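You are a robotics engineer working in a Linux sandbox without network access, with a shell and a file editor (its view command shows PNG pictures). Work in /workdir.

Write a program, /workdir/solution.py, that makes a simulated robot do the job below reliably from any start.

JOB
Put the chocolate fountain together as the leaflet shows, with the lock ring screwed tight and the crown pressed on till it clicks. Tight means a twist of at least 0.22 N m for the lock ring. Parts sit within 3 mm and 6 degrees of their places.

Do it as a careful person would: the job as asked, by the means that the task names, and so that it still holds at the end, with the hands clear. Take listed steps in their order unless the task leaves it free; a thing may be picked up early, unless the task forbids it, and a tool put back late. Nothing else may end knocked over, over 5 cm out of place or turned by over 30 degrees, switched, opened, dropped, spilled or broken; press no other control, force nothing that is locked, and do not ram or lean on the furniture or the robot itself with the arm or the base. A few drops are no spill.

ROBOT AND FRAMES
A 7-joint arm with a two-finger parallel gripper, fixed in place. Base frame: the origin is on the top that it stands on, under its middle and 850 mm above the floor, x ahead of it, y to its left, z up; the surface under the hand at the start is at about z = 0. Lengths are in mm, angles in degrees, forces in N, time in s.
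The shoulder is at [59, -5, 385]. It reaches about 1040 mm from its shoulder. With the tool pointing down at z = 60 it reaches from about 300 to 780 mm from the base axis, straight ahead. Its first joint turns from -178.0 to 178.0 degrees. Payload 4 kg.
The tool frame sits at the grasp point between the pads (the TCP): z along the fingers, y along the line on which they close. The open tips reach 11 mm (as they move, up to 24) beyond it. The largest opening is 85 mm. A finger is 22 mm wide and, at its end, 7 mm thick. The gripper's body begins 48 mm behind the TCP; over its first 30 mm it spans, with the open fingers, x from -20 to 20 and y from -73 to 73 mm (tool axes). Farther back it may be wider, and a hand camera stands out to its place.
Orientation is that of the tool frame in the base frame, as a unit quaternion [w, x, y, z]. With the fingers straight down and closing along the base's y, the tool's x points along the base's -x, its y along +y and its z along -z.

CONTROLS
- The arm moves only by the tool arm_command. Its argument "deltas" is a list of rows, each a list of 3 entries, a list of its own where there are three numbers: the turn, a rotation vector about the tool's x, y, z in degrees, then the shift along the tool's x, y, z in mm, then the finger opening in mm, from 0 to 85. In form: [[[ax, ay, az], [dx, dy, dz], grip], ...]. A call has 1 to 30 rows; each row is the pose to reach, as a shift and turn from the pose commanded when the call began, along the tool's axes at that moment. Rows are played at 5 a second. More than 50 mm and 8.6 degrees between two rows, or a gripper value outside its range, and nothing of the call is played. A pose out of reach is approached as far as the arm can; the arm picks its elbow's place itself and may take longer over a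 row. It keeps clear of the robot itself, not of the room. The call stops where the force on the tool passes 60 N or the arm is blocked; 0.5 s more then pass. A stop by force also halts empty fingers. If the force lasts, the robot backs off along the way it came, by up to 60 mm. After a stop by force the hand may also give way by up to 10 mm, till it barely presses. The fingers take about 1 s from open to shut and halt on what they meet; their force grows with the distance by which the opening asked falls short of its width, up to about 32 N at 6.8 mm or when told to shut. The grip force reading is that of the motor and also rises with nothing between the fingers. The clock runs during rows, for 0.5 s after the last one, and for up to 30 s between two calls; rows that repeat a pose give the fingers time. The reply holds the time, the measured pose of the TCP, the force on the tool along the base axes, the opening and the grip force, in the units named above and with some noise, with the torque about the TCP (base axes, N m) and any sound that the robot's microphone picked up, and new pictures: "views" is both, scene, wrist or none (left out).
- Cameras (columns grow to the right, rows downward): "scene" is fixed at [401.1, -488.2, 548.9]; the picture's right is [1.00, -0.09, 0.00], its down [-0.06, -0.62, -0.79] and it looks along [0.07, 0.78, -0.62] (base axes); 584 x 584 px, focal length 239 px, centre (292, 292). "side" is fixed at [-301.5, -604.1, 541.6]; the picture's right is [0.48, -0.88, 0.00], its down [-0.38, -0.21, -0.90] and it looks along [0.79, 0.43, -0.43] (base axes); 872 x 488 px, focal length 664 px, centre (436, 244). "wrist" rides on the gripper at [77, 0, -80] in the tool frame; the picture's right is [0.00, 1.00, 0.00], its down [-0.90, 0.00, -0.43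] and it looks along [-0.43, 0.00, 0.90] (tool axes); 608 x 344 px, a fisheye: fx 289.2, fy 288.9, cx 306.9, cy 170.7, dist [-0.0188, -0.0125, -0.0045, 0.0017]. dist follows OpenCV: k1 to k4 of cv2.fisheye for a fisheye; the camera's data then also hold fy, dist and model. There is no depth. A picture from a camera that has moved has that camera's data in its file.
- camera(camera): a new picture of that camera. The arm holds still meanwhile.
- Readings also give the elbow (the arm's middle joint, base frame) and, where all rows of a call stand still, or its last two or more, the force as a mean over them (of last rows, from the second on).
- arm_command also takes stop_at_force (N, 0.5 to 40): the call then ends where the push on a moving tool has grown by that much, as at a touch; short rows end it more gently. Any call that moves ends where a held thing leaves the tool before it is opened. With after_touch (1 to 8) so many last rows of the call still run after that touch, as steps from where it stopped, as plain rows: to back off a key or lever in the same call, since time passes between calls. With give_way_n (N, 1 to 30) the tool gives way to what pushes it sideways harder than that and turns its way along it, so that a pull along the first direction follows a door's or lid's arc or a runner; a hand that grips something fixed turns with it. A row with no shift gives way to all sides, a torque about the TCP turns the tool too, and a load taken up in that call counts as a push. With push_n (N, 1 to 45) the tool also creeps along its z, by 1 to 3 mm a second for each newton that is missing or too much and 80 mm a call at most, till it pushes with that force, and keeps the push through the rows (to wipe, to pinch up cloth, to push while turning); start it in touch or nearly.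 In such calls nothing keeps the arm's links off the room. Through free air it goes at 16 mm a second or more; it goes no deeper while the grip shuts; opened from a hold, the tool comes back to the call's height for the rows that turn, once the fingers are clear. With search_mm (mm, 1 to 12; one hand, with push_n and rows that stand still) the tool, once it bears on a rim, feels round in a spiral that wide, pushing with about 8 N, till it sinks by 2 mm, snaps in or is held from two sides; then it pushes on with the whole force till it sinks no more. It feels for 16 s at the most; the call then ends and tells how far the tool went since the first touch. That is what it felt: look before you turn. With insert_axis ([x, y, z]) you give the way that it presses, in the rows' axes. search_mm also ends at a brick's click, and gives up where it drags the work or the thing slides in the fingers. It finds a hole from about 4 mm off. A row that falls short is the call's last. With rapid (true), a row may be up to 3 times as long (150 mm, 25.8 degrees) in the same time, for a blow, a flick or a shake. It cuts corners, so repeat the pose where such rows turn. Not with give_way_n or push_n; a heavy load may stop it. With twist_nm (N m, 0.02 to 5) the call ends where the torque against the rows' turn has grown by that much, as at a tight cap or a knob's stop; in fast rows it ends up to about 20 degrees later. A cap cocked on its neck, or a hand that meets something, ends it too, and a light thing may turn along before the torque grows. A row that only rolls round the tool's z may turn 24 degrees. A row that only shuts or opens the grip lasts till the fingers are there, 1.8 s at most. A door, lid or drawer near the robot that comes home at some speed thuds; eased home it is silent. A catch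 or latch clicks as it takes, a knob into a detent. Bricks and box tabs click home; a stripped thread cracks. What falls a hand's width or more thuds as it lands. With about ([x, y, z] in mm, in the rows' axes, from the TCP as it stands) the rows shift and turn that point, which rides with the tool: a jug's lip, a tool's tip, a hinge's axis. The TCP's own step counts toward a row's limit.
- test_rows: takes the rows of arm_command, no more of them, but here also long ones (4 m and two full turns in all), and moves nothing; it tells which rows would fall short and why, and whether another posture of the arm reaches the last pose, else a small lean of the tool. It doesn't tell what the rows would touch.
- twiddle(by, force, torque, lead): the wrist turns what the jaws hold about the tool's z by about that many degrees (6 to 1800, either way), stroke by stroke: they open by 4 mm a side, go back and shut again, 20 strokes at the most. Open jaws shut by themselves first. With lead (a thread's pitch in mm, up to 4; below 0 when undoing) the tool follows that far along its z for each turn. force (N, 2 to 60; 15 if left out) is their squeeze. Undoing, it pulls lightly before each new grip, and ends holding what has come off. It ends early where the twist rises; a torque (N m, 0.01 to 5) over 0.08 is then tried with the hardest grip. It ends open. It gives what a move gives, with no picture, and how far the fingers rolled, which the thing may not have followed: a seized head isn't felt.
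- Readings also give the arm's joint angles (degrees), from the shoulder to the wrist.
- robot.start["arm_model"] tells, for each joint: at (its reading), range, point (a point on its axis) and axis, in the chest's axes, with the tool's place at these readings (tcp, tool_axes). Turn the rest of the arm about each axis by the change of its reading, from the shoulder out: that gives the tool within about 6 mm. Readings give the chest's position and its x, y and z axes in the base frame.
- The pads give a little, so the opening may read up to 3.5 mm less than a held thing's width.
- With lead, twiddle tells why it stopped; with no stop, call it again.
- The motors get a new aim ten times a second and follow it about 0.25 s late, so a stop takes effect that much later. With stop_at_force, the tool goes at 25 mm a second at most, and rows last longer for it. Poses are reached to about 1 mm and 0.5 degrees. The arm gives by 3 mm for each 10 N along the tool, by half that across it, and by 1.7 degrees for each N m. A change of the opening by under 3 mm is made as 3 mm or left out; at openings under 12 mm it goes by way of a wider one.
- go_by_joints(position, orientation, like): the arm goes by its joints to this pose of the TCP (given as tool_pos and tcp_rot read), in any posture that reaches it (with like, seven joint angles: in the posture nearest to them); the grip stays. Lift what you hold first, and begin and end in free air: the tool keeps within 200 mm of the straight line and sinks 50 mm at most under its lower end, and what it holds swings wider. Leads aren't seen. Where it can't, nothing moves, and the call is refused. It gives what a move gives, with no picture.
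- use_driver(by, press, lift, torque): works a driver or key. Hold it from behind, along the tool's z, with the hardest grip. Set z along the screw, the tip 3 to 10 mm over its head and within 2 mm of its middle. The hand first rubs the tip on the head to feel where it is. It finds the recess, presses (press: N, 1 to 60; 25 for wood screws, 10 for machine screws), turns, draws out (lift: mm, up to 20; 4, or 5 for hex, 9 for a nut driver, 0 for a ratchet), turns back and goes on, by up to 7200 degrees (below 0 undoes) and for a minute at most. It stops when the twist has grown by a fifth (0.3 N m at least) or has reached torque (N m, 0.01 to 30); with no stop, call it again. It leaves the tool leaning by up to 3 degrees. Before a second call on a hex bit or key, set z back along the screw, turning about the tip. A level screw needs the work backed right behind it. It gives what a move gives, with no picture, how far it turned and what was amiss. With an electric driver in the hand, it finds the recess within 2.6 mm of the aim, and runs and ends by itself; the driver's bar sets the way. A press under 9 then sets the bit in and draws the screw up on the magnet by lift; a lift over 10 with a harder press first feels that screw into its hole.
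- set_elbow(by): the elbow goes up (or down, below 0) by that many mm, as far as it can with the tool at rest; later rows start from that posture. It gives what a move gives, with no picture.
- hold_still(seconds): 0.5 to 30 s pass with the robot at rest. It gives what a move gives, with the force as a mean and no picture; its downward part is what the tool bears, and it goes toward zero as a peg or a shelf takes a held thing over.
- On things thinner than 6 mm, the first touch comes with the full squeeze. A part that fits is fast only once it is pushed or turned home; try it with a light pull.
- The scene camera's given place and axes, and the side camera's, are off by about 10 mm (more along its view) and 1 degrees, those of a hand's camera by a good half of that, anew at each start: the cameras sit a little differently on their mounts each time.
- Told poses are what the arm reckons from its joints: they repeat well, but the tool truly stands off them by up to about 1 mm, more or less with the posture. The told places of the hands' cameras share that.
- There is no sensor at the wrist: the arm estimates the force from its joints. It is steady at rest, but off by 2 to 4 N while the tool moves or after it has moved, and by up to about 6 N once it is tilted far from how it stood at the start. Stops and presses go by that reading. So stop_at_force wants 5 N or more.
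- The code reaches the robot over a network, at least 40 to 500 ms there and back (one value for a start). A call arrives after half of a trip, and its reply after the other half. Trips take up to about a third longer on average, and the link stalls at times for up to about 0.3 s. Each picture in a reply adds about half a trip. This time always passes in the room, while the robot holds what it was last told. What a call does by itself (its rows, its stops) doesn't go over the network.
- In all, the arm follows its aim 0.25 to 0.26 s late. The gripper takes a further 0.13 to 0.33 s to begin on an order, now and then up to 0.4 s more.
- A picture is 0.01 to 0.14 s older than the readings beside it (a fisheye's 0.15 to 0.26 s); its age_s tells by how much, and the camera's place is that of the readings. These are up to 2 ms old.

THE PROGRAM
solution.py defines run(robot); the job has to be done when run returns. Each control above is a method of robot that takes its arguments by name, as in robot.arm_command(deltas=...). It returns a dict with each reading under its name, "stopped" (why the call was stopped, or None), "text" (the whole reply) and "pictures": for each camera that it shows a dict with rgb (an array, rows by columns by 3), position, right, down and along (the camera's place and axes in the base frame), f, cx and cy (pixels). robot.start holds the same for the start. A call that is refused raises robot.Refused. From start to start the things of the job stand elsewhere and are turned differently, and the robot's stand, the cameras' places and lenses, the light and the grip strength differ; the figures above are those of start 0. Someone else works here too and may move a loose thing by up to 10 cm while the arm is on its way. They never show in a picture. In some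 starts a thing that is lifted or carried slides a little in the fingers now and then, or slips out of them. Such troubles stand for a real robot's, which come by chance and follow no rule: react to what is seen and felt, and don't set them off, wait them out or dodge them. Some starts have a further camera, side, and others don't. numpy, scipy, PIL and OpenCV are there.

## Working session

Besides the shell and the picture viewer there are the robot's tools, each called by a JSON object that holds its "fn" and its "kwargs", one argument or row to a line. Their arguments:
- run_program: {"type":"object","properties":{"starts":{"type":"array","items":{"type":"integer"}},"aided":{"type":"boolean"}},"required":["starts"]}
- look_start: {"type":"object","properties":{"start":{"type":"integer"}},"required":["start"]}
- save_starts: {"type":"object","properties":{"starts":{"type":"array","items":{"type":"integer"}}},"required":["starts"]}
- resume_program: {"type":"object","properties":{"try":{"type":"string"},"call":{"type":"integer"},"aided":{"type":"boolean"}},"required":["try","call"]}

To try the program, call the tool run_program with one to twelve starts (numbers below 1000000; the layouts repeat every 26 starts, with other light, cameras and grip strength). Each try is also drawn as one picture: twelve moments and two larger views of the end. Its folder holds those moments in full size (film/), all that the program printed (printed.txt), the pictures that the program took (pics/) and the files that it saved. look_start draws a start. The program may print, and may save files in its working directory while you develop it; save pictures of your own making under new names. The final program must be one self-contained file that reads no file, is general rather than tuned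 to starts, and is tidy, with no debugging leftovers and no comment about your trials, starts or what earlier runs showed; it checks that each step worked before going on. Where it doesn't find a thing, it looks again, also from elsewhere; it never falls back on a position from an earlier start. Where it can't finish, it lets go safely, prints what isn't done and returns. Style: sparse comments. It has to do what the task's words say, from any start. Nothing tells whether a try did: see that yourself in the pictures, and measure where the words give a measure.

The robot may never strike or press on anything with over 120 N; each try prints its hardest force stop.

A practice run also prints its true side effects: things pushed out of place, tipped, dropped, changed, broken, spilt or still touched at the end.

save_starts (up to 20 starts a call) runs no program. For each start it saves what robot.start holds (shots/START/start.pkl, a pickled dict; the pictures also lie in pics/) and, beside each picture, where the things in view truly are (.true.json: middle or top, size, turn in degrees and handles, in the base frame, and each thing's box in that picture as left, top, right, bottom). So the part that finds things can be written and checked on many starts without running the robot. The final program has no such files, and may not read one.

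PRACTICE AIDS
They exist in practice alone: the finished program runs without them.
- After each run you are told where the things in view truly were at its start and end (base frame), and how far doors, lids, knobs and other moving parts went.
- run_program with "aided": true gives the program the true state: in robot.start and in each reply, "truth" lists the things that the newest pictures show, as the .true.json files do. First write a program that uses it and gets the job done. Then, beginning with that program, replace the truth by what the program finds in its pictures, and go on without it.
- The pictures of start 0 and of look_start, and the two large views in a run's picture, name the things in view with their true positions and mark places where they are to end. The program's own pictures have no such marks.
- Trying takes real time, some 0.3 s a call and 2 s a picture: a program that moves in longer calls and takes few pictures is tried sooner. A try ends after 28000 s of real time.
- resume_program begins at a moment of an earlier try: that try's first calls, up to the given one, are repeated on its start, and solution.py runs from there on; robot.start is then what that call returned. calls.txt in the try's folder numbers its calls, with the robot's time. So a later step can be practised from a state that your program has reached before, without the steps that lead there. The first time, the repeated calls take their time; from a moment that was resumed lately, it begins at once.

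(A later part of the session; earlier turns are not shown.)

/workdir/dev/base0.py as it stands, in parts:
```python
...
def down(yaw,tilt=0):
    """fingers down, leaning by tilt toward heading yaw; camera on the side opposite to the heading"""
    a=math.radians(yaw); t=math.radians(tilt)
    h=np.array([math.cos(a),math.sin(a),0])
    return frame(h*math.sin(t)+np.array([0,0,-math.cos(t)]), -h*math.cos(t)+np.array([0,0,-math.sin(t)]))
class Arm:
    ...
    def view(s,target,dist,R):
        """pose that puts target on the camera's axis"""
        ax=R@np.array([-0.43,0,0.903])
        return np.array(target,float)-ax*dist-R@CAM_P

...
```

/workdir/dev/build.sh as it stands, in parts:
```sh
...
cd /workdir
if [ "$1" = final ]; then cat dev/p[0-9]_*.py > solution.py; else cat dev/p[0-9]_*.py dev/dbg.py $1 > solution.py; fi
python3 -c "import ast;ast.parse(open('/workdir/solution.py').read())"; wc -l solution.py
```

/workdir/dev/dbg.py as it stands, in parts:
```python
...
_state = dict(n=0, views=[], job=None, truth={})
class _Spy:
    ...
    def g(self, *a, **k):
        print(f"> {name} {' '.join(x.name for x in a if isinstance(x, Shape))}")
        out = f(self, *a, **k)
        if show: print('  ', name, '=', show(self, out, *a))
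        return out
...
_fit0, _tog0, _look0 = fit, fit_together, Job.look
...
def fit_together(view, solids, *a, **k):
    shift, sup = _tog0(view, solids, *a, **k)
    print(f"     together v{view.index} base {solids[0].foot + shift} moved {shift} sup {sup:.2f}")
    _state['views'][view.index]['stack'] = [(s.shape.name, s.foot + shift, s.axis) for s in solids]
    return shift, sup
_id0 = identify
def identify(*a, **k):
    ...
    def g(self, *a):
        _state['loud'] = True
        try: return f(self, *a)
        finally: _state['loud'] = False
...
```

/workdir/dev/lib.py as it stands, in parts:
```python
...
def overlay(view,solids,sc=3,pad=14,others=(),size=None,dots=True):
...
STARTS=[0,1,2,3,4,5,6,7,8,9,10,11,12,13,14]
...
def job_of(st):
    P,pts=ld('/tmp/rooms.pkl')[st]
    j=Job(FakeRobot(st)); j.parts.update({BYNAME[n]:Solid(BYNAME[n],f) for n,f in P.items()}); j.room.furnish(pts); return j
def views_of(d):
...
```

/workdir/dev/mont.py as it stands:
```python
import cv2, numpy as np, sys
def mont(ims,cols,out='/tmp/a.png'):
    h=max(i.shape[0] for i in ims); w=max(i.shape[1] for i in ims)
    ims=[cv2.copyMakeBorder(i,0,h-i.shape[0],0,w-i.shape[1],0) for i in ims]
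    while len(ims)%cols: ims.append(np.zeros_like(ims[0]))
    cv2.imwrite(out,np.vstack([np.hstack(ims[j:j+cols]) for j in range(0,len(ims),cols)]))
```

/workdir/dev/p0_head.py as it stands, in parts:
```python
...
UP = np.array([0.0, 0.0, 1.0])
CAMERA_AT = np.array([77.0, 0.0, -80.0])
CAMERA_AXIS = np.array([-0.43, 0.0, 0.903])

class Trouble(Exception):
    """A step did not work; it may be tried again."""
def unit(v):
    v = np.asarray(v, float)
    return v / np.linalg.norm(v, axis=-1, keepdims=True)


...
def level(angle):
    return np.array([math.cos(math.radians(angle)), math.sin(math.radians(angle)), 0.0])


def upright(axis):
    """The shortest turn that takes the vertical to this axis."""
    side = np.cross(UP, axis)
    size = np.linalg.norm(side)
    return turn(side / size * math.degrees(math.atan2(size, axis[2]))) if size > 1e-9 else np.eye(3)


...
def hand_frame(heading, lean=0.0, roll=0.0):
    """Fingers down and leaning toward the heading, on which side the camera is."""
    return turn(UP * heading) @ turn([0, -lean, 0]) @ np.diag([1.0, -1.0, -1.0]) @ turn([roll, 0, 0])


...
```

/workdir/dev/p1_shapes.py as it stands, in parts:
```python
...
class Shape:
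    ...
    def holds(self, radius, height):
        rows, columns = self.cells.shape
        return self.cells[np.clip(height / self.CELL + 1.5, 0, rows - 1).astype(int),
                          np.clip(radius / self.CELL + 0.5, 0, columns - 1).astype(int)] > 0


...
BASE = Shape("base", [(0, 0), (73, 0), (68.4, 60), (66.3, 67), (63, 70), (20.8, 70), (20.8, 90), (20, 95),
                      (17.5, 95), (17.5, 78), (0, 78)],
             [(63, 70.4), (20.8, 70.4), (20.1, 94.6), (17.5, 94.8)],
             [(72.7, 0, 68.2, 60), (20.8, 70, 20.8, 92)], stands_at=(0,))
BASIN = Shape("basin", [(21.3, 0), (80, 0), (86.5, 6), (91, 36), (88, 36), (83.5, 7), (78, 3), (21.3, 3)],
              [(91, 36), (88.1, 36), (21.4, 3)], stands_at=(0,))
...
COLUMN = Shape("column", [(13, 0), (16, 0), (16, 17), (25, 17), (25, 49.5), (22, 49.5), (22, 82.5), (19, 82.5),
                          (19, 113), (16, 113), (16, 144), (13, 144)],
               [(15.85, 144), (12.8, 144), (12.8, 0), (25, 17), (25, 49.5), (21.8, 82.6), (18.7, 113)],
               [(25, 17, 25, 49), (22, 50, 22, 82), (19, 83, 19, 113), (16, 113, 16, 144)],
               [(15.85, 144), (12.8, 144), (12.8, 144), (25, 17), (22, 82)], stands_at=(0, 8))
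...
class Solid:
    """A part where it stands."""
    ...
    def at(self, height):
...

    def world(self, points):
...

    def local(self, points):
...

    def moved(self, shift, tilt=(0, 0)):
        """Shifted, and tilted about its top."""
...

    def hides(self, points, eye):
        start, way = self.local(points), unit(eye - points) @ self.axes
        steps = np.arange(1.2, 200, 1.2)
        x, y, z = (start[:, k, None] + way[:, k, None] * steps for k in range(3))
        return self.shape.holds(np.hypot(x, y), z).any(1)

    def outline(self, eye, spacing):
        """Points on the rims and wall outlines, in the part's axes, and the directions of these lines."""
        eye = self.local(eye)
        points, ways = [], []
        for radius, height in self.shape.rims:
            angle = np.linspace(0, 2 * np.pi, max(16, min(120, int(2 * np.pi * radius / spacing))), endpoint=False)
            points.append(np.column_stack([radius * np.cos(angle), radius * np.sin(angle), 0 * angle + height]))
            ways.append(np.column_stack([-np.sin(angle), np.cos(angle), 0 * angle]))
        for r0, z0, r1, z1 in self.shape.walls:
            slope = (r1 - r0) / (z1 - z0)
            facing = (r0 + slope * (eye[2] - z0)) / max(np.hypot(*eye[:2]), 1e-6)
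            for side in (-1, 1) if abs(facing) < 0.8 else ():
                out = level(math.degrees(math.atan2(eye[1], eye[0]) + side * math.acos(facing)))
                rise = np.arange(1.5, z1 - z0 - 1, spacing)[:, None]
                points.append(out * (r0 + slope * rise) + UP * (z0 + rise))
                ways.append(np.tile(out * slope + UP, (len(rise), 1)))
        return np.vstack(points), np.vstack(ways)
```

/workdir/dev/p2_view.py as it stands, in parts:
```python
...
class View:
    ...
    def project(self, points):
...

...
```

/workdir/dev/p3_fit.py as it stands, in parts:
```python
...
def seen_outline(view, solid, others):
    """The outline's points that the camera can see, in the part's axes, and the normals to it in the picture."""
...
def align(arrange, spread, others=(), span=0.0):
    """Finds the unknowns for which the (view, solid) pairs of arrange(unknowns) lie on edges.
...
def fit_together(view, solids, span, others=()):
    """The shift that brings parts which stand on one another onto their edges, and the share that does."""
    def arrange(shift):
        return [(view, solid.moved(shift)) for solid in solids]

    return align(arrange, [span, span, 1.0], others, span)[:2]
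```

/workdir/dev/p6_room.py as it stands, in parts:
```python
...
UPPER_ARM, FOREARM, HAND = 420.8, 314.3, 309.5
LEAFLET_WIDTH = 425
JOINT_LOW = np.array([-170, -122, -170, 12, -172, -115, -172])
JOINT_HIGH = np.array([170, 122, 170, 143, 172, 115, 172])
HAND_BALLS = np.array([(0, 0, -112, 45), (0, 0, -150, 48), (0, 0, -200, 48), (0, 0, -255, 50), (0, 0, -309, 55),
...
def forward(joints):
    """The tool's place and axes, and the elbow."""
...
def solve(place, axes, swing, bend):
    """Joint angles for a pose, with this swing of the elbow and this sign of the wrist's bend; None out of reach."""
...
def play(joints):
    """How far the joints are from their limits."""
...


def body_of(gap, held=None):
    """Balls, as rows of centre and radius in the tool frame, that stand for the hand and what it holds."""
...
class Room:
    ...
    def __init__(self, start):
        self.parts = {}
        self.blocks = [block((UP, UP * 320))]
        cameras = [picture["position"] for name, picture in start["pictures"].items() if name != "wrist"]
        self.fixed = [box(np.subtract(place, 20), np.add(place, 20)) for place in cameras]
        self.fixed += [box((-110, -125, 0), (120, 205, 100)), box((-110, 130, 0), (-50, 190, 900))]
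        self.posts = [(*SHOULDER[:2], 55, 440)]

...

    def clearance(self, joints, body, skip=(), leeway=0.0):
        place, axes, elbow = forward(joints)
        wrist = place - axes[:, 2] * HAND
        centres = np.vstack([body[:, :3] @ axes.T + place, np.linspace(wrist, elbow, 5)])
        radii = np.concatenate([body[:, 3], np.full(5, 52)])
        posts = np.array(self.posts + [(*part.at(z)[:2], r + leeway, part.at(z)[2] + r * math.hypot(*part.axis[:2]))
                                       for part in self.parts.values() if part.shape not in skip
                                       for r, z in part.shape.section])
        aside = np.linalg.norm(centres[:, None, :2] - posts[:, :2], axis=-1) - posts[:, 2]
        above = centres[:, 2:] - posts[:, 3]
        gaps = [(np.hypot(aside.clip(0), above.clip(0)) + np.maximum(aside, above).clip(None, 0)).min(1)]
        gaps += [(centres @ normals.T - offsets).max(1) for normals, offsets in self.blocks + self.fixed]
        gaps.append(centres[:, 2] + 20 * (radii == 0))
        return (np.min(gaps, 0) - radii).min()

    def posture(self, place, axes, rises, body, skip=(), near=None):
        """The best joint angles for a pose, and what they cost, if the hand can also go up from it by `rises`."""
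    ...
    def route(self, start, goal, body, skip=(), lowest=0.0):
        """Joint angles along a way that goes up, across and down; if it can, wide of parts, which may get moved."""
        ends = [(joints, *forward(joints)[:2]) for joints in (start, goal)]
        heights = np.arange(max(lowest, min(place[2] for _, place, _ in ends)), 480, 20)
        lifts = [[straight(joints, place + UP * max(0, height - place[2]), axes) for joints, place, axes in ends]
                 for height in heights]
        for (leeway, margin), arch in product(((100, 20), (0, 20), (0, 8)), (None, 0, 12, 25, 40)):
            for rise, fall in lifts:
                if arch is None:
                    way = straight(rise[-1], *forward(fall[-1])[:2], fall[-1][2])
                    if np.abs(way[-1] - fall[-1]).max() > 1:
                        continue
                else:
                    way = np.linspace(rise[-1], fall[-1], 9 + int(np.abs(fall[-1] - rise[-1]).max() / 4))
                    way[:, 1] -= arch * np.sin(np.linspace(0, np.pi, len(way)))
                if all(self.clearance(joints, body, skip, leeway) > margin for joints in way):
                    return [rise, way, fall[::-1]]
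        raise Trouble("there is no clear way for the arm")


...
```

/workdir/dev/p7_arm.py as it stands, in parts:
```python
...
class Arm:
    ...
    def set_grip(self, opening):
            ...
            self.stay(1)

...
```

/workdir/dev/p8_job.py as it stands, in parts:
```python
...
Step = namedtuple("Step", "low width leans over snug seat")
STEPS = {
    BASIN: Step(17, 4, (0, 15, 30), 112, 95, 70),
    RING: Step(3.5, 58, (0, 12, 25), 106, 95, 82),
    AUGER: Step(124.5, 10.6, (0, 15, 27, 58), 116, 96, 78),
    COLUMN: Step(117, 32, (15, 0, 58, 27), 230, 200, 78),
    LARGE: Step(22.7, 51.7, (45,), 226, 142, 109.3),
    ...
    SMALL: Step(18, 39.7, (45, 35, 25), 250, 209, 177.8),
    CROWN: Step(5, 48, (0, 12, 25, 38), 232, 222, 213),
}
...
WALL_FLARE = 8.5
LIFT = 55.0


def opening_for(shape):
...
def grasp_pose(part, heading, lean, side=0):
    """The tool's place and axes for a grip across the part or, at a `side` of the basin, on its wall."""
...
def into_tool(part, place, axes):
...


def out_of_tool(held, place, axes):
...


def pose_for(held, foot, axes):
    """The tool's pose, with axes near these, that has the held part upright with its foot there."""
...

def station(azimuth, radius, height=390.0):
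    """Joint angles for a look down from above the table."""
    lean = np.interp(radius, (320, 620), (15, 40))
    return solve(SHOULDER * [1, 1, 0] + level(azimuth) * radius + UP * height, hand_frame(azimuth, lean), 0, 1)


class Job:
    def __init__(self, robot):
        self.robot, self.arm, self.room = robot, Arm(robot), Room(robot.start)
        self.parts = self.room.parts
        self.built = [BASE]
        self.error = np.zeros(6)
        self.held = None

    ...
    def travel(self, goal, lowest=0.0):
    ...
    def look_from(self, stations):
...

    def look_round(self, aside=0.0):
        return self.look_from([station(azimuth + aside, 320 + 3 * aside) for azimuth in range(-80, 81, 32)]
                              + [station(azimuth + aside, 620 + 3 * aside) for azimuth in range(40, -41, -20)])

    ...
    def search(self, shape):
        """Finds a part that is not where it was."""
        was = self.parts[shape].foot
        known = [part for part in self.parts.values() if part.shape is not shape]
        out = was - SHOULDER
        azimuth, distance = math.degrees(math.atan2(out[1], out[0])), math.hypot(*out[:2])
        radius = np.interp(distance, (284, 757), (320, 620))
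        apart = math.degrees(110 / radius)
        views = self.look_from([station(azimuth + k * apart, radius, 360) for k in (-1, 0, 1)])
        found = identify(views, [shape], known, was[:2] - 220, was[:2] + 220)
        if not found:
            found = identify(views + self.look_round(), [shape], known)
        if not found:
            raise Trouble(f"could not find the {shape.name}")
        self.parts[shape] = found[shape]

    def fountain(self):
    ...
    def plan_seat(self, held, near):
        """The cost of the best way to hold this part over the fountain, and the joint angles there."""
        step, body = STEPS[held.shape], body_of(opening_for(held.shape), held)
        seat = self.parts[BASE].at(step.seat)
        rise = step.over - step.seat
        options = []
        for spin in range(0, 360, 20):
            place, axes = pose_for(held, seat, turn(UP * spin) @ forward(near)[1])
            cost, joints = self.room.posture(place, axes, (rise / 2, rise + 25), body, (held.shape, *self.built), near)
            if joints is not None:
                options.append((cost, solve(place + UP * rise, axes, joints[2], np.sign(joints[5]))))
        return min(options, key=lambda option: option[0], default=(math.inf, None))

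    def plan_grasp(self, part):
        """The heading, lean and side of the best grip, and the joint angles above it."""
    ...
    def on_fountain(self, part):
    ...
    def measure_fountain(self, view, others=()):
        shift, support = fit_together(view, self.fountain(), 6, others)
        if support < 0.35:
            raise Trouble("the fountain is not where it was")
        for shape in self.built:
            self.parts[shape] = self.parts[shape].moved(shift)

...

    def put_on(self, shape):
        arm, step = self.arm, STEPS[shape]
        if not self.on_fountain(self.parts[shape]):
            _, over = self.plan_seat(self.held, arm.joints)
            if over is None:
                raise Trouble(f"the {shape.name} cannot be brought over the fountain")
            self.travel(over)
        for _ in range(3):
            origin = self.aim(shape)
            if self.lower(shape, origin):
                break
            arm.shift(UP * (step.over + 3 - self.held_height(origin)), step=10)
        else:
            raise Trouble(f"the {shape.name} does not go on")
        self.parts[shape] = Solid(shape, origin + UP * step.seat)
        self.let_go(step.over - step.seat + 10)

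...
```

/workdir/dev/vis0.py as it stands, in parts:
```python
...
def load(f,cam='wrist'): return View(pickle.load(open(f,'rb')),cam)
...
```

```bash
cd /workdir; sed -n 60,85p runs/023_start20/printed.txt | cut -c1-220 | grep -v go_by; sed -n 258,275p runs/023_start20/printed.txt | cut -c1-220; echo ==17;  sed -n 384,405p runs/023_start17/printed.txt | cut -c1-200| grep -v go_by; echo ==22;  sed -n 111,132p runs/023_start22/printed.txt | cut -c1-200| grep -v go_by;  echo ==23;  sed -n 260,283p runs/023_start23/printed.txt | cut -c1-200| grep -v go_by
```

```text
   #58 arm_c 1  t127.5 p[215.8, -316.0, 96.7] F[-1.6, 0.7, 1.1] gap 30.1 q3 -0.2  
   #59 arm_c 1 {'views': 'wrist'} t128.5 p[215.8, -316.0, 96.7] F[-1.6, 0.8, 1.1] gap 30.1 q3 -0.2  
     fit v[14] basin foot [ 192.2 -228.2    0.3] tilt [ 0.2 -0.1] moved [-0.   0.5 -0.5] sup 0.64 n 260
   #60 arm_c 12 {'stop_at_force': 8} t131.8 p[215.8, -315.7, 40.8] F[-0.7, 1.5, 0.3] gap 30.1 q3 -0.7  
   #61 arm_c 1 {'views': 'wrist'} t132.8 p[215.8, -315.8, 41.2] F[-0.6, 1.6, 0.2] gap 30.1 q3 -0.7  
     fit v[15] basin foot [ 194.6 -227.9   -0. ] tilt [ 0.2 -0.1] moved [ 2.4  0.3 -0.3] sup 0.14 n 256
!! TROUBLE the basin is not between the fingers
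the basin is not between the fingers
> recover basin
   #62 arm_c 3  t134.4 p[215.7, -315.8, 96.6] F[-2.7, -0.3, -0.6] gap 30.1 q3 -0.7  
> search basin
   #63 arm_c 1  t136.2 p[215.6, -315.9, 96.1] F[-2.7, -0.4, -0.8] gap 85.1 q3 -0.7  
   #68 arm_c 1 {'views': 'wrist'} t145.4 p[117.6, -314.9, 359.6] F[-0.9, 0.7, 0.1] gap 85.1 q3 7.1  
   #70 arm_c 1 {'views': 'wrist'} t148.2 p[220.6, -276.8, 359.7] F[-2.8, 0.0, -0.4] gap 85.1 q3 -1.6  
   #72 arm_c 1 {'views': 'wrist'} t151.3 p[304.3, -206.7, 359.9] F[-3.4, -0.2, -0.4] gap 85.1 q3 -1.7  
   #187 arm_c 4  t453.0 p[59.4, -175.7, 158.9] F[-1.7, -0.9, -3.7] gap 30.7 q3 0.8 H[-52.9   0.2  43.7] tilt 0 
   #188 arm_c 4  t454.6 p[59.6, -175.5, 204.6] F[0.5, 0.0, -3.1] gap 30.7 q3 0.1 H[-52.5  -0.   43.7] tilt 0 
> put_on column
   #189 go_by 0  t456.9 p[59.4, -175.6, 324.9] F[-1.0, -1.2, -2.0] gap 30.7 q3 -0.2 H[-51.8  -0.8  43.6] tilt 0 
   #190 go_by 0  t458.4 p[59.5, -175.4, 385.1] F[1.2, -1.7, -3.7] gap 30.7 q3 0.0 H[-52.3  -0.9  43.2] tilt 0 
   #191 go_by 0  t460.5 p[153.1, -177.2, 384.5] F[1.2, -0.7, -3.4] gap 30.7 q3 0.0 H[-52.5  -0.7  43.5] tilt 1 
   #192 go_by 0  t462.3 p[246.6, -179.4, 384.3] F[0.2, 0.2, -2.2] gap 30.7 q3 0.0 H[-52.2  -0.5  43.5] tilt 1 
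   #193 go_by 0  t463.9 p[339.4, -181.0, 384.1] F[1.4, 0.8, -4.1] gap 30.7 q3 0.0 H[-51.8  -0.3  43.7] tilt 1 
   #194 go_by 0  t465.3 p[385.9, -182.3, 385.1] F[-2.2, 0.5, -3.8] gap 30.7 q3 0.0 H[-52.   -0.7  43.2] tilt 1 
   #195 go_by 0  t466.4 p[386.4, -182.9, 369.9] F[-1.0, 1.9, -3.3] gap 30.7 q3 0.1 H[-51.6  -0.2  43.5] tilt 1 
   #196 arm_c 1 {'views': 'wrist'} t467.4 p[386.4, -182.9, 370.1] F[-0.9, 2.0, -3.3] gap 30.7 q3 0.1 H[-51.8  -0.2  43.6] tilt 1 
     truth [('fountain column', [386.0, -192.0, 303.0], 1, [231.0, 376.0])]
     held v36 column foot [ 385.  -193.2  230.7] tilt [0.3 0.1] moved [ 0.1 -0.   0.1] sup 0.63 n 240
     together v36 base [ 384.4 -198.5    0.4] moved [-0.8 -6.   0. ] sup 0.33
!! TROUBLE the fountain is not where it was
the fountain is not where it was
> recover column
!! TROUBLE stuck
==17
   #271 arm_c 1  t672.8 p[764.0, 28.2, 81.9] F[0.9, -1.4, 0.5] gap 73.9 q3 -0.4  
   #272 arm_c 1 {'views': 'wrist'} t674.0 p[764.0, 28.2, 81.9] F[0.9, -1.3, 0.4] gap 73.9 q3 -0.4  
     fit v[44] crown foot [763.9  29.5   0.4] tilt [-0.  -0.1] moved [-0.3  1.4 -0.5] sup 0.77 n 215
   #273 arm_c 12 {'stop_at_force': 8} t677.6 p[763.8, 29.5, 25.9] F[0.2, -2.3, 0.5] gap 73.9 q3 -0.3  
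   #274 arm_c 1 {'views': 'wrist'} t678.8 p[764.0, 29.5, 26.4] F[-0.1, -2.4, 0.1] gap 73.9 q3 -0.3  
     fit v[45] crown foot [765.4  30.4   0.3] tilt [-0.  -0.1] moved [ 1.5  0.9 -0.1] sup 0.07 n 296
!! TROUBLE the crown is not between the fingers
the crown is not between the fingers
> recover crown
   #275 arm_c 3  t680.6 p[763.4, 29.6, 81.1] F[-0.6, -1.2, -1.3] gap 73.9 q3 -0.3  
> search crown
   #276 arm_c 1  t682.2 p[763.8, 29.7, 81.2] F[-0.9, -1.5, -1.3] gap 84.8 q3 -0.3  
   #280 arm_c 1 {'views': 'wrist'} t690.1 p[640.4, -86.3, 359.9] F[2.2, -1.2, -0.3] gap 84.8 q3 -0.5  
   #282 arm_c 1 {'views': 'wrist'} t693.4 p[646.4, 23.6, 359.6] F[2.3, -2.3, -0.6] gap 84.8 q3 0.2  
   #284 arm_c 1 {'views': 'wrist'} t696.6 p[631.8, 132.5, 360.2] F[2.2, -1.7, 1.4] gap 84.8 q3 -1.1  
     identify ['crown foot [765.2 123.7   1. ] tilt [0. 0.]']
==22
   #88 arm_c 1  t168.3 p[710.6, 11.0, 78.5] F[0.1, 0.7, 0.6] gap 84.8 q3 0.6  
   #89 arm_c 1 {'views': 'wrist'} t169.1 p[710.6, 10.9, 78.5] F[0.3, 0.6, 0.6] gap 84.8 q3 0.6  
     fit v[19] lock ring foot [710.7  10.2   0.5] tilt [0.3 0.3] moved [ 0.2 -0.8 -0.1] sup 0.51 n 291
   #90 arm_c 11 {'stop_at_force': 8} t172.1 p[710.8, 10.8, 23.2] F[-0.9, 1.8, 0.0] gap 84.8 q3 1.0  
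   #91 arm_c 1 {'views': 'wrist'} t173.0 p[710.7, 10.5, 23.2] F[-0.6, 1.7, 0.7] gap 84.8 q3 1.0  
     fit v[20] lock ring foot [710.3  12.8   0.8] tilt [0.3 0.3] moved [-0.3  2.6  0.2] sup 0.12 n 364
!! TROUBLE the lock ring is not between the fingers
the lock ring is not between the fingers
> recover lock ring
   #92 arm_c 3  t174.5 p[710.8, 10.5, 78.4] F[-0.5, 1.1, 0.9] gap 84.8 q3 0.8  
> search lock ring
   #93 arm_c 1  t175.4 p[710.7, 10.4, 78.3] F[-0.4, 1.2, 0.9] gap 84.8 q3 0.8  
   #97 arm_c 1 {'views': 'wrist'} t181.6 p[603.1, -100.3, 360.2] F[0.5, 0.9, 2.0] gap 84.8 q3 -0.5  
   #99 arm_c 1 {'views': 'wrist'} t183.9 p[612.2, 9.5, 360.3] F[-0.9, 1.1, 1.2] gap 84.8 q3 -0.2  
   #101 arm_c 1 {'views': 'wrist'} t186.2 p[599.3, 118.6, 360.1] F[-0.1, 1.2, 0.4] gap 84.8 q3 -0.5  
     identify ['lock ring foot [682.4  82.6   0.8] tilt [0. 0.]']
==23
   #189 arm_c 1  t418.2 p[373.5, 234.4, 100.2] F[3.3, -1.6, -1.9] gap 78.1 q3 0.1  
   #190 arm_c 1 {'views': 'wrist'} t419.0 p[373.5, 234.4, 100.2] F[3.3, -1.7, -1.8] gap 78.1 q3 0.1  
     fit v[34] large tier foot [379.1 230.3   1.6] tilt [ 0.2 -0.2] moved [-0.4 -0.6  0.7] sup 0.74 n 318
   #191 arm_c 11 {'stop_at_force': 8} t422.3 p[374.0, 233.9, 50.6] F[2.1, 0.7, 0.7] gap 78.1 q3 1.4  stopped in row 11: the force on the tool changed by as much as was asked; the commanded pose now li
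!! TROUBLE the fingers met something at the large tier
the fingers met something at the large tier
> recover large tier
   #192 arm_c 3  t423.5 p[372.8, 233.1, 106.0] F[3.5, -0.9, -1.5] gap 78.1 q3 -0.3  
> search large tier
   #193 arm_c 1  t424.7 p[372.9, 233.2, 105.9] F[3.4, -0.9, -1.6] gap 85.1 q3 -0.2  
   #197 arm_c 1 {'views': 'wrist'} t433.9 p[426.9, 131.2, 359.4] F[2.5, 0.1, -1.6] gap 85.1 q3 6.2  
   #199 arm_c 1 {'views': 'wrist'} t436.3 p[376.3, 228.9, 359.9] F[3.0, 0.1, -1.2] gap 85.1 q3 -2.3  
   #201 arm_c 1 {'views': 'wrist'} t438.8 p[299.9, 307.4, 359.9] F[1.7, -0.3, -0.4] gap 85.1 q3 -10.8  
     identify ['large tier foot [345.6 175.1   0.9] tilt [-0. -0.]']
> take large tier
```

```bash
cd /workdir; sed -n 1,16p runs/023_start15/printed.txt | cut -c1-260; grep -n -E "^ *(19[0-5])" runs/023_start18/calls.txt | cut -c1-500; sed -n 2,8p runs/023_start15/calls.txt | cut -c1-400; cat > /tmp/v.py <<'E'
exec(open('/workdir/dev/lib.py').read())
V=views_of('/workdir/runs/023_start20'); v=V[36]
print(v.x['reading']['truth'][0])
held=Solid(COLUMN,*v.x['fits'][0][1:3])
true=[s.moved(np.array([0.8,6,0])) for s in v.stack]
print([(s.shape.name,s.foot) for s in true])
a=overlay(v,true,others=[held],size=620); b=overlay(v,[held],others=true,size=620)
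cv2.imwrite('/tmp/o.png',mont([a,b],2) if 0 else np.hstack([cv2.copyMakeBorder(i,0,630-i.shape[0],0,0,0) for i in (a,b)]))
for sp in (0,2,6): print(sp,fit_together(v,true,sp or 0.5,[held]))
E
python3 /tmp/v.py
```

```text
> survey 
   #1 go_by 0  t0.9 p[513.3, 30.0, 381.3] F[1.7, 0.3, -2.8] gap 85.3 q3 -75.9  
   #2 go_by 0  t4.7 p[397.9, -186.7, 356.5] F[2.0, 0.9, -1.9] gap 85.3 q3 -43.3  
   #3 go_by 0  t8.5 p[198.1, -304.8, 377.3] F[1.1, 0.3, -0.8] gap 85.3 q3 -13.6  
   #4 go_by 0  t10.5 p[114.7, -315.0, 390.0] F[0.8, -1.2, 0.9] gap 85.3 q3 -2.7  
   #5 arm_c 1 {'views': 'wrist'} t11.3 p[115.1, -315.0, 390.0] F[0.8, -1.3, 0.9] gap 85.3 q3 -2.8  
   REFUSED go_by_joints it found no way there; nothing moved
   #7 arm_c 5  t13.2 p[220.9, -263.1, 390.1] F[1.2, -0.7, 0.1] gap 85.3 q3 -15.4  
   #8 go_by 0  t15.3 p[274.2, -237.3, 389.6] F[0.1, 0.5, -1.7] gap 85.3 q3 0.9  
   #9 arm_c 1 {'views': 'wrist'} t16.2 p[274.0, -237.4, 389.6] F[0.1, 0.6, -1.7] gap 85.3 q3 0.9  
   REFUSED go_by_joints it found no way there; nothing moved
   #11 arm_c 5  t18.9 p[336.5, -137.6, 390.2] F[0.8, -1.0, -0.2] gap 85.3 q3 13.5  
   #12 go_by 0  t20.4 p[367.9, -87.8, 390.2] F[0.3, -1.1, -1.6] gap 85.3 q3 -0.5  
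   #13 arm_c 1 {'views': 'wrist'} t21.2 p[367.7, -88.0, 390.3] F[0.4, -1.1, -1.7] gap 85.3 q3 -0.4  
   #14 go_by 0  t23.1 p[367.7, 30.0, 390.2] F[1.0, -1.1, -1.0] gap 85.3 q3 -0.4  
   #15 go_by 0  t24.3 p[367.5, 88.9, 390.2] F[1.2, -0.6, -1.7] gap 85.3 q3 -1.2  
190:190 419.4 s arm_command
191:191 420.2 s arm_command
2 4.7 s go_by_joints
3 8.5 s go_by_joints
4 10.5 s go_by_joints
5 11.3 s arm_command
6 13.2 s arm_command
7 15.3 s go_by_joints
8 16.2 s arm_command
{'name': 'fountain base', 'centre': [390.0, -193.0, 48.0], 'size': [146.0, 154.0, 95.0], 'yaw': 82.0, 'tilt': 0, 'foot_top_z': [0.0, 95.0]}
[('base', array([ 385.17, -192.54,    0.42])), ('basin', array([ 385.17, -192.54,   70.42])), ('lock ring', array([ 385.18, -192.17,   73.11])), ('auger', array([ 385.17, -192.54,   78.42]))]
0 (array([-0.07, -0.13, -0.04]), np.float64(0.39887055648785336))
2 (array([-0.55, -0.74, -0.  ]), np.float64(0.4004120307188317))
6 (array([-0.71, -5.89,  0.  ]), np.float64(0.31911220504677995))
```

View /tmp/o.png

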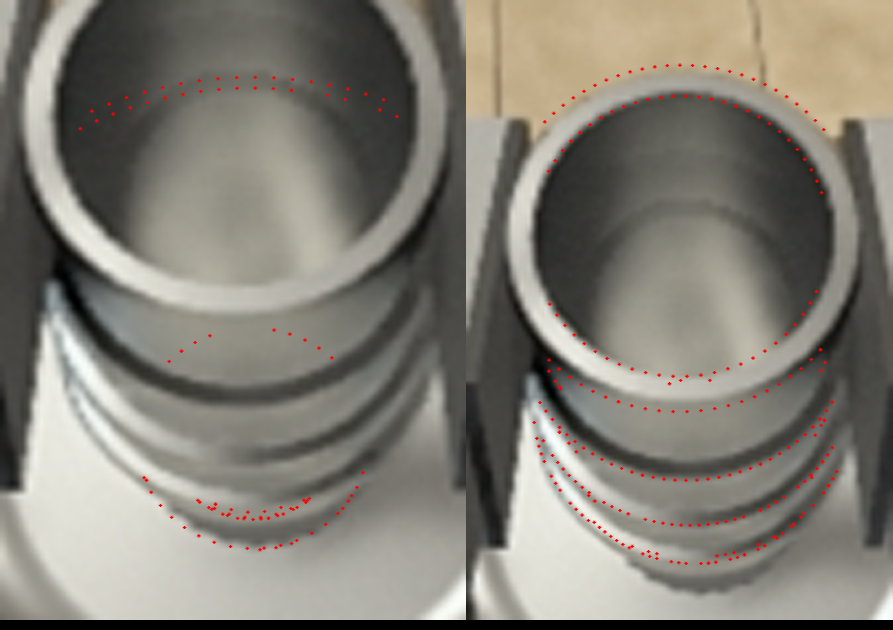

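```bash
cd /workdir; python3 - <<'E'
p='dev/p1_shapes.py'
s=open(p).read()
old=s[s.index("    def hides(self"):s.index("    def outline(self")]
new='''    def hides(self, points, eye):
        start, way = self.local(points), unit(eye - points) @ self.axes
        size = math.hypot(self.shape.radius, self.shape.height / 2)
        nearest = ((UP * self.shape.height / 2 - start) * way).sum(1)
        steps = np.maximum(nearest - size, 1.2)[:, None] + np.arange(0, 2 * size, 1.2)
        x, y, z = (start[:, k, None] + way[:, k, None] * steps for k in range(3))
        return self.shape.holds(np.hypot(x, y), z).any(1)

'''
open(p,'w').write(s.replace(old,new))
E
python3 /tmp/v.py; grep -h "together" runs/023*/printed.txt | awk '{print $NF}' | sort -n | head -20 | tr '\n' ' '; grep -h -A1 "REFUSED" runs/023*/printed.txt | grep "^   #" | cut -c1-150 | sort -k4 | awk '{print $5,$6,$7,$8,$13,$14,$15,$16,$17,$18}' | sort | uniq -c | sort -rn | head -30; python3 -c "
import pickle;s=pickle.load(open('/workdir/shots/0/start.pkl','rb'));print(s['arm_model'])" | cut -c1-1500
```

```text
{'name': 'fountain base', 'centre': [390.0, -193.0, 48.0], 'size': [146.0, 154.0, 95.0], 'yaw': 82.0, 'tilt': 0, 'foot_top_z': [0.0, 95.0]}
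[('base', array([ 385.17, -192.54,    0.42])), ('basin', array([ 385.17, -192.54,   70.42])), ('lock ring', array([ 385.18, -192.17,   73.11])), ('auger', array([ 385.17, -192.54,   78.42]))]
0 (array([-0.08, -0.14, -0.  ]), np.float64(0.5841324707065617))
2 (array([-0.84, -0.62,  0.01]), np.float64(0.607667394171291))
6 (array([-1.22, -5.84,  0.  ]), np.float64(0.8056897260380386))
0.33 0.39 0.41 0.42 0.43 0.43 0.44 0.45 0.45 0.45 0.45 0.46 0.46 0.47 0.47 0.48 0.48 0.48 0.49 0.49       1 p[336.9, -137.9, 389.8] F[0.1, q3 13.8    
      1 p[336.6, -137.4, 390.1] F[-1.3, q3 13.6    
      1 p[336.5, -137.6, 390.2] F[0.8, q3 13.5    
      1 p[336.4, -137.5, 389.7] F[-1.5, q3 12.4    
      1 p[336.0, -137.5, 389.6] F[0.0, q3 8.6    
      1 p[266.0, -228.6, 372.4] F[1.3, q3 3.7    
      1 p[262.5, -230.3, 371.9] F[3.0, q3 4.1 out of reach, approached
      1 p[221.9, -262.9, 390.3] F[-3.2, q3 -12.7    
      1 p[221.8, -263.6, 390.3] F[-2.1, q3 -7.7    
      1 p[221.7, -263.4, 390.1] F[-1.2, q3 -8.2    
      1 p[221.7, -263.1, 389.9] F[-2.0, q3 -11.8    
      1 p[221.6, -263.4, 389.9] F[-1.3, q3 -20.0    
      1 p[221.5, -263.2, 389.8] F[-1.4, q3 -9.3    
      1 p[221.4, -263.4, 390.2] F[1.2, q3 -27.1    
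      1 p[221.2, -263.3, 389.7] F[1.5, q3 -8.3    
      1 p[221.1, -263.5, 390.2] F[0.3, q3 -29.6    
      1 p[221.1, -263.4, 390.0] F[1.2, q3 -20.6    
      1 p[221.1, -263.2, 389.7] F[-0.5, q3 -13.4    
      1 p[220.9, -263.1, 390.1] F[1.2, q3 -15.4    
{'at': [-8.86, 28.2, -47.17, 85.12, 21.13, 75.83, 139.91], 'range': [[-175.0, 175.0], [-126.0, 126.0], [-175.0, 175.0], [2.0, 145.0], [-175.0, 175.0], [-117.0, 117.0], [-175.0, 175.0]], 'point': [[60.0, 0.0, -128.3], [59.2, -5.3, 0.0], [156.4, -26.9, 185.4], [251.3, -37.3, 373.0], [402.5, 97.6, 324.2], [481.0, 163.8, 298.2], [481.2, 163.5, 130.7]], 'axis': [[0.0, 0.0, 1.0], [0.1541, 0.9881, 0.0], [-0.467, 0.0728, -0.8813], [-0.5339, 0.7713, 0.3466], [-0.7421, -0.6238, 0.2451], [-0.6441, 0.765, -0.0031], [-0.0018, 0.0026, 1.0]], 'slides': [False, False, False, False, False, False, False], 'tcp': [481.5, 163.2, -11.3], 'tool_axes': [[-1.0, -0.0002, -0.0018], [-0.0002, 1.0, -0.0026], [0.0018, -0.0026, -1.0]]}
```

```bash
cd /workdir; cat >> /tmp/v.py <<'E'
im=cv2.resize(v.rgb[...,::-1],None,fx=2,fy=2,interpolation=cv2.INTER_CUBIC)
for s in true:
    pts,_=seen_outline(v,s,[o for o in true+[held] if o is not s]); print(s.shape.name,len(pts))
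    for p in v.project(s.world(pts)): cv2.circle(im,tuple((p*2+0.5).round().astype(int)),1,(0,0,255),-1)
cv2.imwrite('/tmp/o.png',im)
E
python3 /tmp/v.py | tail -4
```

```text
base 12
basin 8
lock ring 34
auger 0
```

View /tmp/o.png

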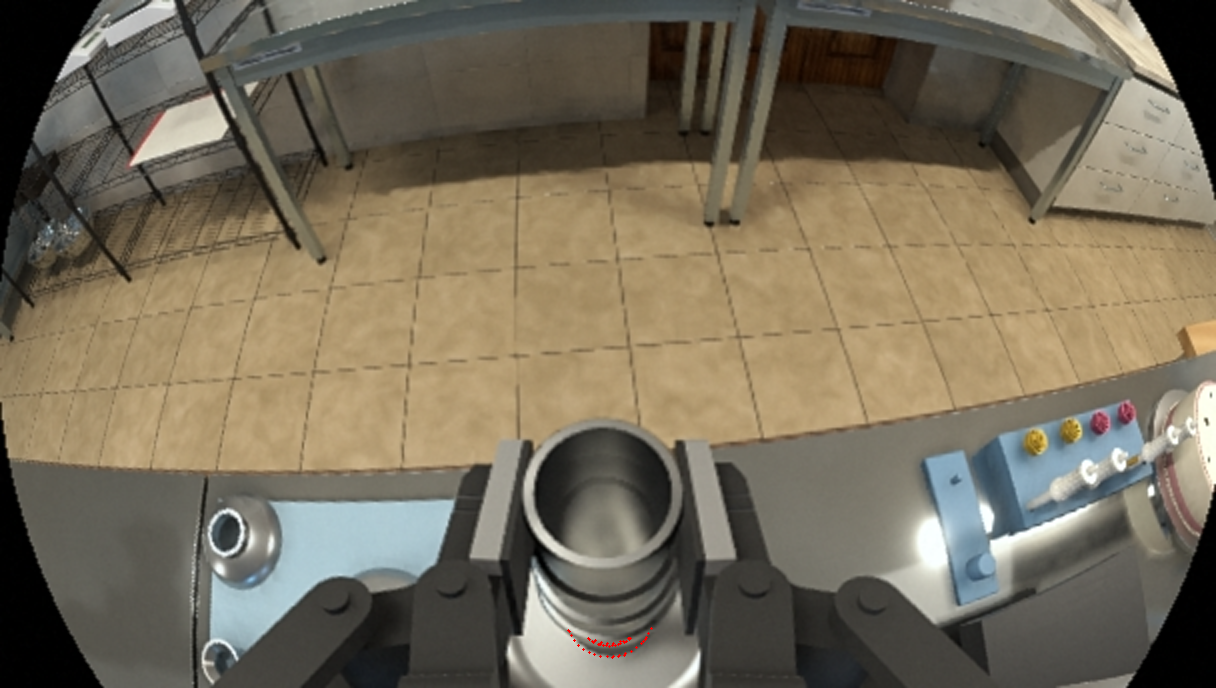

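```bash
cd /workdir; python3 - <<'E'
def sub(p,*pairs):
    s=open(p).read()
    for a,b in pairs:
        assert s.count(a)==1,(p,a,s.count(a))
        s=s.replace(a,b)
    open(p,'w').write(s)
sub('dev/p3_fit.py',("    return align(arrange, [span, span, 1.0], others, span)[:2]","    return align(arrange, [span, span, 1.0], others, span)"),
 ("and the share that does.","with support and count."))
sub('dev/p6_room.py',
 ("        self.parts = {}\n","        self.parts, self.built = {}, [BASE]\n"),
 ("""        place, axes, elbow = forward(joints)
        wrist""","""        if joints[1] < BACKWARD:
            return -1.0
        place, axes, elbow = forward(joints)
        wrist"""),
 ("""        posts = np.array(self.posts + [(*part.at(z)[:2], r + leeway, part.at(z)[2] + r * math.hypot(*part.axis[:2]))
                                       for part in self.parts.values() if part.shape not in skip
                                       for r, z in part.shape.section])
""","""        posts = np.array(self.posts + [(*part.at(z)[:2], r + leeway * (part.shape not in self.built),
                                        part.at(z)[2] + r * math.hypot(*part.axis[:2]))
                                       for part in self.parts.values() if part.shape not in skip
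                                       for r, z in part.shape.section])
"""),
 ("LEAFLET_WIDTH = 425\n","LEAFLET_WIDTH = 425\nBACKWARD = -7.5  # an upper arm that leans back farther meets the robot's own stand\n"),
 ("wide of parts, which may get moved","wide of loose parts, which may get moved"))
sub('dev/p8_job.py',
 ("BASIN: Step(17,","BASIN: Step(11,"),("RING: Step(3.5,","RING: Step(3,"),("AUGER: Step(124.5, 10.6,","AUGER: Step(97, 24,"),
 ("COLUMN: Step(117,","COLUMN: Step(115.5,"),("CROWN: Step(5,","CROWN: Step(3,"),
 ("np.interp(radius, (320, 620), (15, 40))","np.interp(radius, (335, 620), (15, 40))"),
 ("        self.parts = self.room.parts\n        self.built = [BASE]\n","        self.parts, self.built = self.room.parts, self.room.built\n"),
 ("station(azimuth + aside, 320 + 3 * aside)","station(azimuth + aside, 335 + 3 * abs(aside))"),
 ("np.interp(distance, (284, 757), (320, 620))","np.interp(distance, (300, 757), (335, 620))"),
 ("        rise = step.over - step.seat\n","        rise = step.over + CROSSING - step.seat\n"),
 ("(rise / 2, rise + 25)","(rise / 2, rise + 5)"),
 ("LIFT = 55.0\n","LIFT = 55.0\nCROSSING = 24.0\n"),
 ("""        shift, support = fit_together(view, self.fountain(), 6, others)
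        if support < 0.35:""","""        shift, support, count = fit_together(view, self.fountain(), 6, others)
        if count < 130:
            return
        if support < 0.35:"""),
 ("""    def put_on(self, shape):
        arm, step = self.arm, STEPS[shape]
        if not self.on_fountain(self.parts[shape]):
            _, over = self.plan_seat(self.held, arm.joints)
            if over is None:
                raise Trouble(f"the {shape.name} cannot be brought over the fountain")
            self.travel(over)
""","""    def carry(self, shape):
        \"\"\"Brings the part over the fountain; up to the basin it stays low, where a fall does little harm.\"\"\"
        arm, centre = self.arm, self.parts[BASE].foot
        _, over = self.plan_seat(self.held, arm.joints)
        if over is None:
            raise Trouble(f"the {shape.name} cannot be brought over the fountain")
        foot = out_of_tool(self.held, arm.place, arm.axes).foot
        back = (foot - centre) * [1, 1, 0]
        body, axes = body_of(arm.gap, self.held), forward(over)[1]
        for distance in np.arange(BASIN.radius + shape.radius + 24, np.linalg.norm(back) - 20, 25):
            place, _ = pose_for(self.held, centre + unit(back) * distance + UP * foot[2], axes)
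            beside = solve(place, axes, over[2], np.sign(over[5]))
            if play(beside) > 0 and self.room.clearance(beside, body, (shape,)) > 21:
                self.travel(beside)
                break
        self.travel(over)

    def put_on(self, shape):
        arm, step = self.arm, STEPS[shape]
        if not self.on_fountain(self.parts[shape]):
            self.carry(shape)
"""),
 ("""    def look_round(self""","""    def look_at(self, target):
        \"\"\"Views of a place from above and from four sides.\"\"\"
        self.arm.set_grip(85)
        views = []
        for side in [UP] + [unit(UP + 0.6 * level(azimuth)) for azimuth in range(45, 360, 90)]:
            eye = target + side * (370 - target[2]) / side[2]
            frames = [upright(side) @ hand_frame(heading, CAMERA_TILT) for heading in range(0, 360, 30)]
            _, joints = min((self.room.posture(eye - axes @ CAMERA_AT, axes, (), body_of(85), near=self.arm.joints)
                             for axes in frames), key=lambda option: option[0])
            if joints is not None:
                views += self.look_from([joints])
        return views

    def look_round(self"""))
sub('dev/p0_head.py',("CAMERA_AXIS = np.array([-0.43, 0.0, 0.903])","CAMERA_TILT = 25.5"))
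sub('dev/dbg.py',("shift, sup = _tog0(view, solids, *a, **k)","shift, sup, n = _tog0(view, solids, *a, **k)"),("sup {sup:.2f}\")\n    _state['views'][view.index]['stack']","sup {sup:.2f} n {n}\")\n    _state['views'][view.index]['stack']"),("    return shift, sup\n","    return shift, sup, n\n"))
E
grep -n "CAMERA_A" dev/p*.py; sed -i 's/^def station(azimuth, radius, height=390.0)/def station(azimuth, radius, height=390.0)/' dev/p8_job.py
cat > /tmp/plan.py <<'E'
exec(open('/workdir/dev/lib.py').read())
from multiprocessing import Pool
class A: pass
def one(st):
    j=job_of(st); out=[]; a=j.arm=A(); t=time.time()
    def put(q): a.joints=q; a.place,a.axes,_=forward(q)
    put(station(0,335)); a.gap=85; log=[]
    def follow(way):
        if j.held: log.extend(out_of_tool(j.held,*forward(x)[:2]).foot for x in way)
        put(way[-1])
    a.follow=follow
    for sh in STEPS:
        part=j.parts[sh]; g,above=j.plan_grasp(part); j.travel(above,200)
        P,X=grasp_pose(part,*g); j.held=into_tool(part,P,X); a.gap=STEPS[sh].width
        put(solve(P+UP*(57 if sh.tall else 40),X,above[2],np.sign(above[5]))); log.clear()
        j.carry(sh); L=np.array(log); d=np.linalg.norm(np.diff(L,axis=0),axis=1); r=np.linalg.norm((L[1:]-j.parts[BASE].foot)[:,:2],axis=1)
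        h=np.linalg.norm(np.diff(L,axis=0)[:,:2],axis=1)
        out.append(f"{g[1]}:{d.sum():.0f}/{h[L[1:,2]>100].sum():.0f}/{L[:,2].max():.0f}")
        j.parts[sh]=Solid(sh,j.parts[BASE].at(STEPS[sh].seat)); j.built.append(sh); j.held=None
    return st,*out,round(time.time()-t)
if __name__=='__main__':
    with Pool(2) as p:
        for r in p.imap(one,STARTS): print(*r)
E
timeout 570 python3 /tmp/plan.py
```

```text
dev/p0_head.py:17:CAMERA_AT = np.array([77.0, 0.0, -80.0])
dev/p8_job.py:91:            _, joints = min((self.room.posture(eye - axes @ CAMERA_AT, axes, (), body_of(85), near=self.arm.joints)
0 0:377/193/181 0:278/168/141 15:640/340/185 58:475/140/255 45:387/187/251 45:611/165/251 45:945/228/402 12:500/189/257 7
1 0:387/204/180 25:255/146/140 15:644/344/185 58:481/140/255 45:379/178/251 45:584/165/251 35:460/203/275 0:750/189/282 7
2 0:378/194/180 12:610/335/141 58:387/346/140 15:322/140/254 45:391/191/250 45:596/165/250 45:536/203/274 12:413/189/256 6
3 0:372/188/181 25:342/152/181 58:384/342/141 15:317/140/255 45:375/174/251 45:556/165/251 45:388/255/275 25:479/164/257 5
4 0:387/203/181 25:264/154/141 15:638/338/185 58:470/140/255 45:375/175/251 45:564/165/251 45:710/225/401 12:508/189/257 7
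5 0:379/196/180 0:477/194/141 27:650/350/185 58:395/298/255 45:371/170/251 45:616/190/251 35:421/178/275 38:318/133/257 6
6 0:383/200/180 25:255/146/140 15:642/342/185 58:474/140/255 45:395/194/251 45:582/190/251 45:359/211/275 0:723/339/282 6
7 0:379/196/181 25:355/165/181 15:400/127/141 15:360/140/255 45:390/190/251 45:587/190/251 45:584/203/275 0:680/189/282 7
8 0:385/202/179 0:284/174/140 15:641/340/185 58:480/140/254 45:376/176/250 45:600/215/250 35:423/153/274 0:620/189/281 7
9 0:393/210/180 25:264/153/140 15:651/351/185 58:477/140/254 45:380/179/250 45:548/165/250 45:540/203/274 12:497/189/256 7
10 0:375/191/180 12:589/359/140 15:637/336/185 58:479/140/254 45:381/181/250 45:585/165/250 45:923/228/421 0:431/167/281 7
11 0:376/193/180 0:517/194/141 15:641/341/185 58:472/140/255 45:381/180/251 45:550/190/251 45:441/153/282 25:331/147/257 7
12 0:699/236/181 0:368/176/183 58:389/347/141 15:293/155/255 45:371/171/251 45:518/165/251 45:442/335/275 25:545/189/257 5
13 0:698/235/180 25:275/163/142 58:654/354/184 58:409/308/254 45:355/154/250 45:644/178/321 45:487/153/274 12:479/164/256 6
14 0:384/200/180 0:297/186/141 15:645/344/185 58:477/140/255 45:361/161/251 45:606/165/251 45:499/153/275 12:541/189/257 6
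```

```bash
cd /workdir; cat > dev/ed.py <<'E'
def sub(p,*pairs):
    p='/workdir/dev/'+p
    s=open(p).read()
    for a,b in pairs:
        assert s.count(a)==1,(p,a,s.count(a))
        s=s.replace(a,b)
    open(p,'w').write(s)
def between(p,a,b,new):
    p='/workdir/dev/'+p
    s=open(p).read(); i=s.index(a); k=s.index(b,i) if b else len(s)
    open(p,'w').write(s[:i]+new+s[k:])
E
python3 - <<'E'
exec(open('/workdir/dev/ed.py').read())
sub('p6_room.py',
 ("        self.parts, self.built = {}, [BASE]\n","        self.parts = {}\n"),
 ("skip=(), leeway=0.0)","skip=())"),
 ("""r + leeway * (part.shape not in self.built),
                                        part.at(z)[2]""","r, part.at(z)[2]"),
 ("a way that goes up, across and down; if it can, wide of loose parts, which may get moved.","the lowest clear way that goes up, across and down."),
 ("for (leeway, margin), arch in product(((100, 20), (0, 20), (0, 8)),","for margin, arch in product((20, 8),"),
 ("body, skip, leeway) > margin","body, skip) > margin"))
sub('p8_job.py',("        self.parts, self.built = self.room.parts, self.room.built\n","        self.parts = self.room.parts\n        self.built = [BASE]\n"),
("""        body, axes = body_of(arm.gap, self.held), forward(over)[1]
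        for distance in np.arange(BASIN.radius + shape.radius + 24, np.linalg.norm(back) - 20, 25):
            place, _ = pose_for(self.held, centre + unit(back) * distance + UP * foot[2], axes)
            beside = solve(place, axes, over[2], np.sign(over[5]))
            if play(beside) > 0 and self.room.clearance(beside, body, (shape,)) > 21:
""","""        body, distances = body_of(arm.gap, self.held), np.arange(BASIN.radius + shape.radius + 24, np.linalg.norm(back) - 20, 25)
        for distance, share in product(distances, (1, 0.7, 0.35, 0)):
            joints = arm.joints + (over - arm.joints) * share
            place, axes = pose_for(self.held, centre + unit(back) * distance + UP * foot[2], forward(joints)[1])
            beside = solve(place, axes, joints[2], np.sign(joints[5]))
            if play(beside) > 0 and self.room.clearance(beside, body, (shape,)) > 21:
"""))
E
timeout 570 python3 /tmp/plan.py
```

```text
0 0:256/193/137 0:278/168/141 15:401/127/141 58:475/140/255 45:387/187/251 45:572/165/251 45:945/203/402 12:502/164/257 7
1 0:267/204/137 25:255/146/140 15:405/127/141 58:481/140/255 45:379/178/251 45:546/165/251 35:421/203/275 0:750/164/282 7
2 0:257/194/136 12:610/335/141 58:407/127/140 15:322/140/254 45:391/191/250 45:556/165/250 45:496/203/274 12:413/189/256 6
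3 0:251/188/137 25:262/152/141 58:403/127/141 15:317/140/255 45:375/174/251 45:517/165/251 45:404/203/275 25:479/164/257 5
4 0:266/203/137 25:264/154/141 15:399/127/141 58:470/140/255 45:375/175/251 45:524/165/251 45:711/203/401 12:509/164/257 6
5 0:277/196/137 0:398/194/141 27:411/127/141 58:482/140/255 45:371/170/251 45:577/190/251 35:421/178/275 38:318/133/257 6
6 0:263/200/137 25:255/146/140 15:403/127/141 58:474/140/255 45:395/194/251 45:543/190/251 45:359/211/275 0:723/339/282 6
7 0:259/196/137 25:275/165/141 15:400/127/141 15:360/140/255 45:390/190/251 45:548/190/251 45:545/203/275 0:680/189/282 6
8 0:265/202/136 0:284/174/140 15:401/127/140 58:480/140/254 45:376/176/250 45:560/215/250 35:423/153/274 0:620/164/281 6
9 0:273/210/136 25:264/153/140 15:412/127/140 58:477/140/254 45:380/179/250 45:508/165/250 45:500/203/274 12:497/189/256 6
10 0:254/191/136 12:589/359/140 15:397/127/140 58:479/140/254 45:381/181/250 45:545/165/250 45:923/228/421 0:431/167/281 7
11 0:257/193/137 0:438/169/141 15:402/127/141 58:472/140/255 45:381/180/251 45:511/190/251 45:441/153/282 25:331/147/257 6
12 0:380/206/161 0:288/176/143 58:408/127/141 15:293/155/255 45:371/171/251 45:518/165/251 45:515/178/275 25:545/189/257 5
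13 0:298/206/136 25:275/163/142 58:415/127/140 58:499/140/254 45:355/154/250 45:614/178/321 45:487/153/274 12:479/164/256 6
14 0:263/200/137 0:297/186/141 15:405/127/141 58:477/140/255 45:361/161/251 45:566/165/251 45:499/153/275 12:541/189/257 6
```

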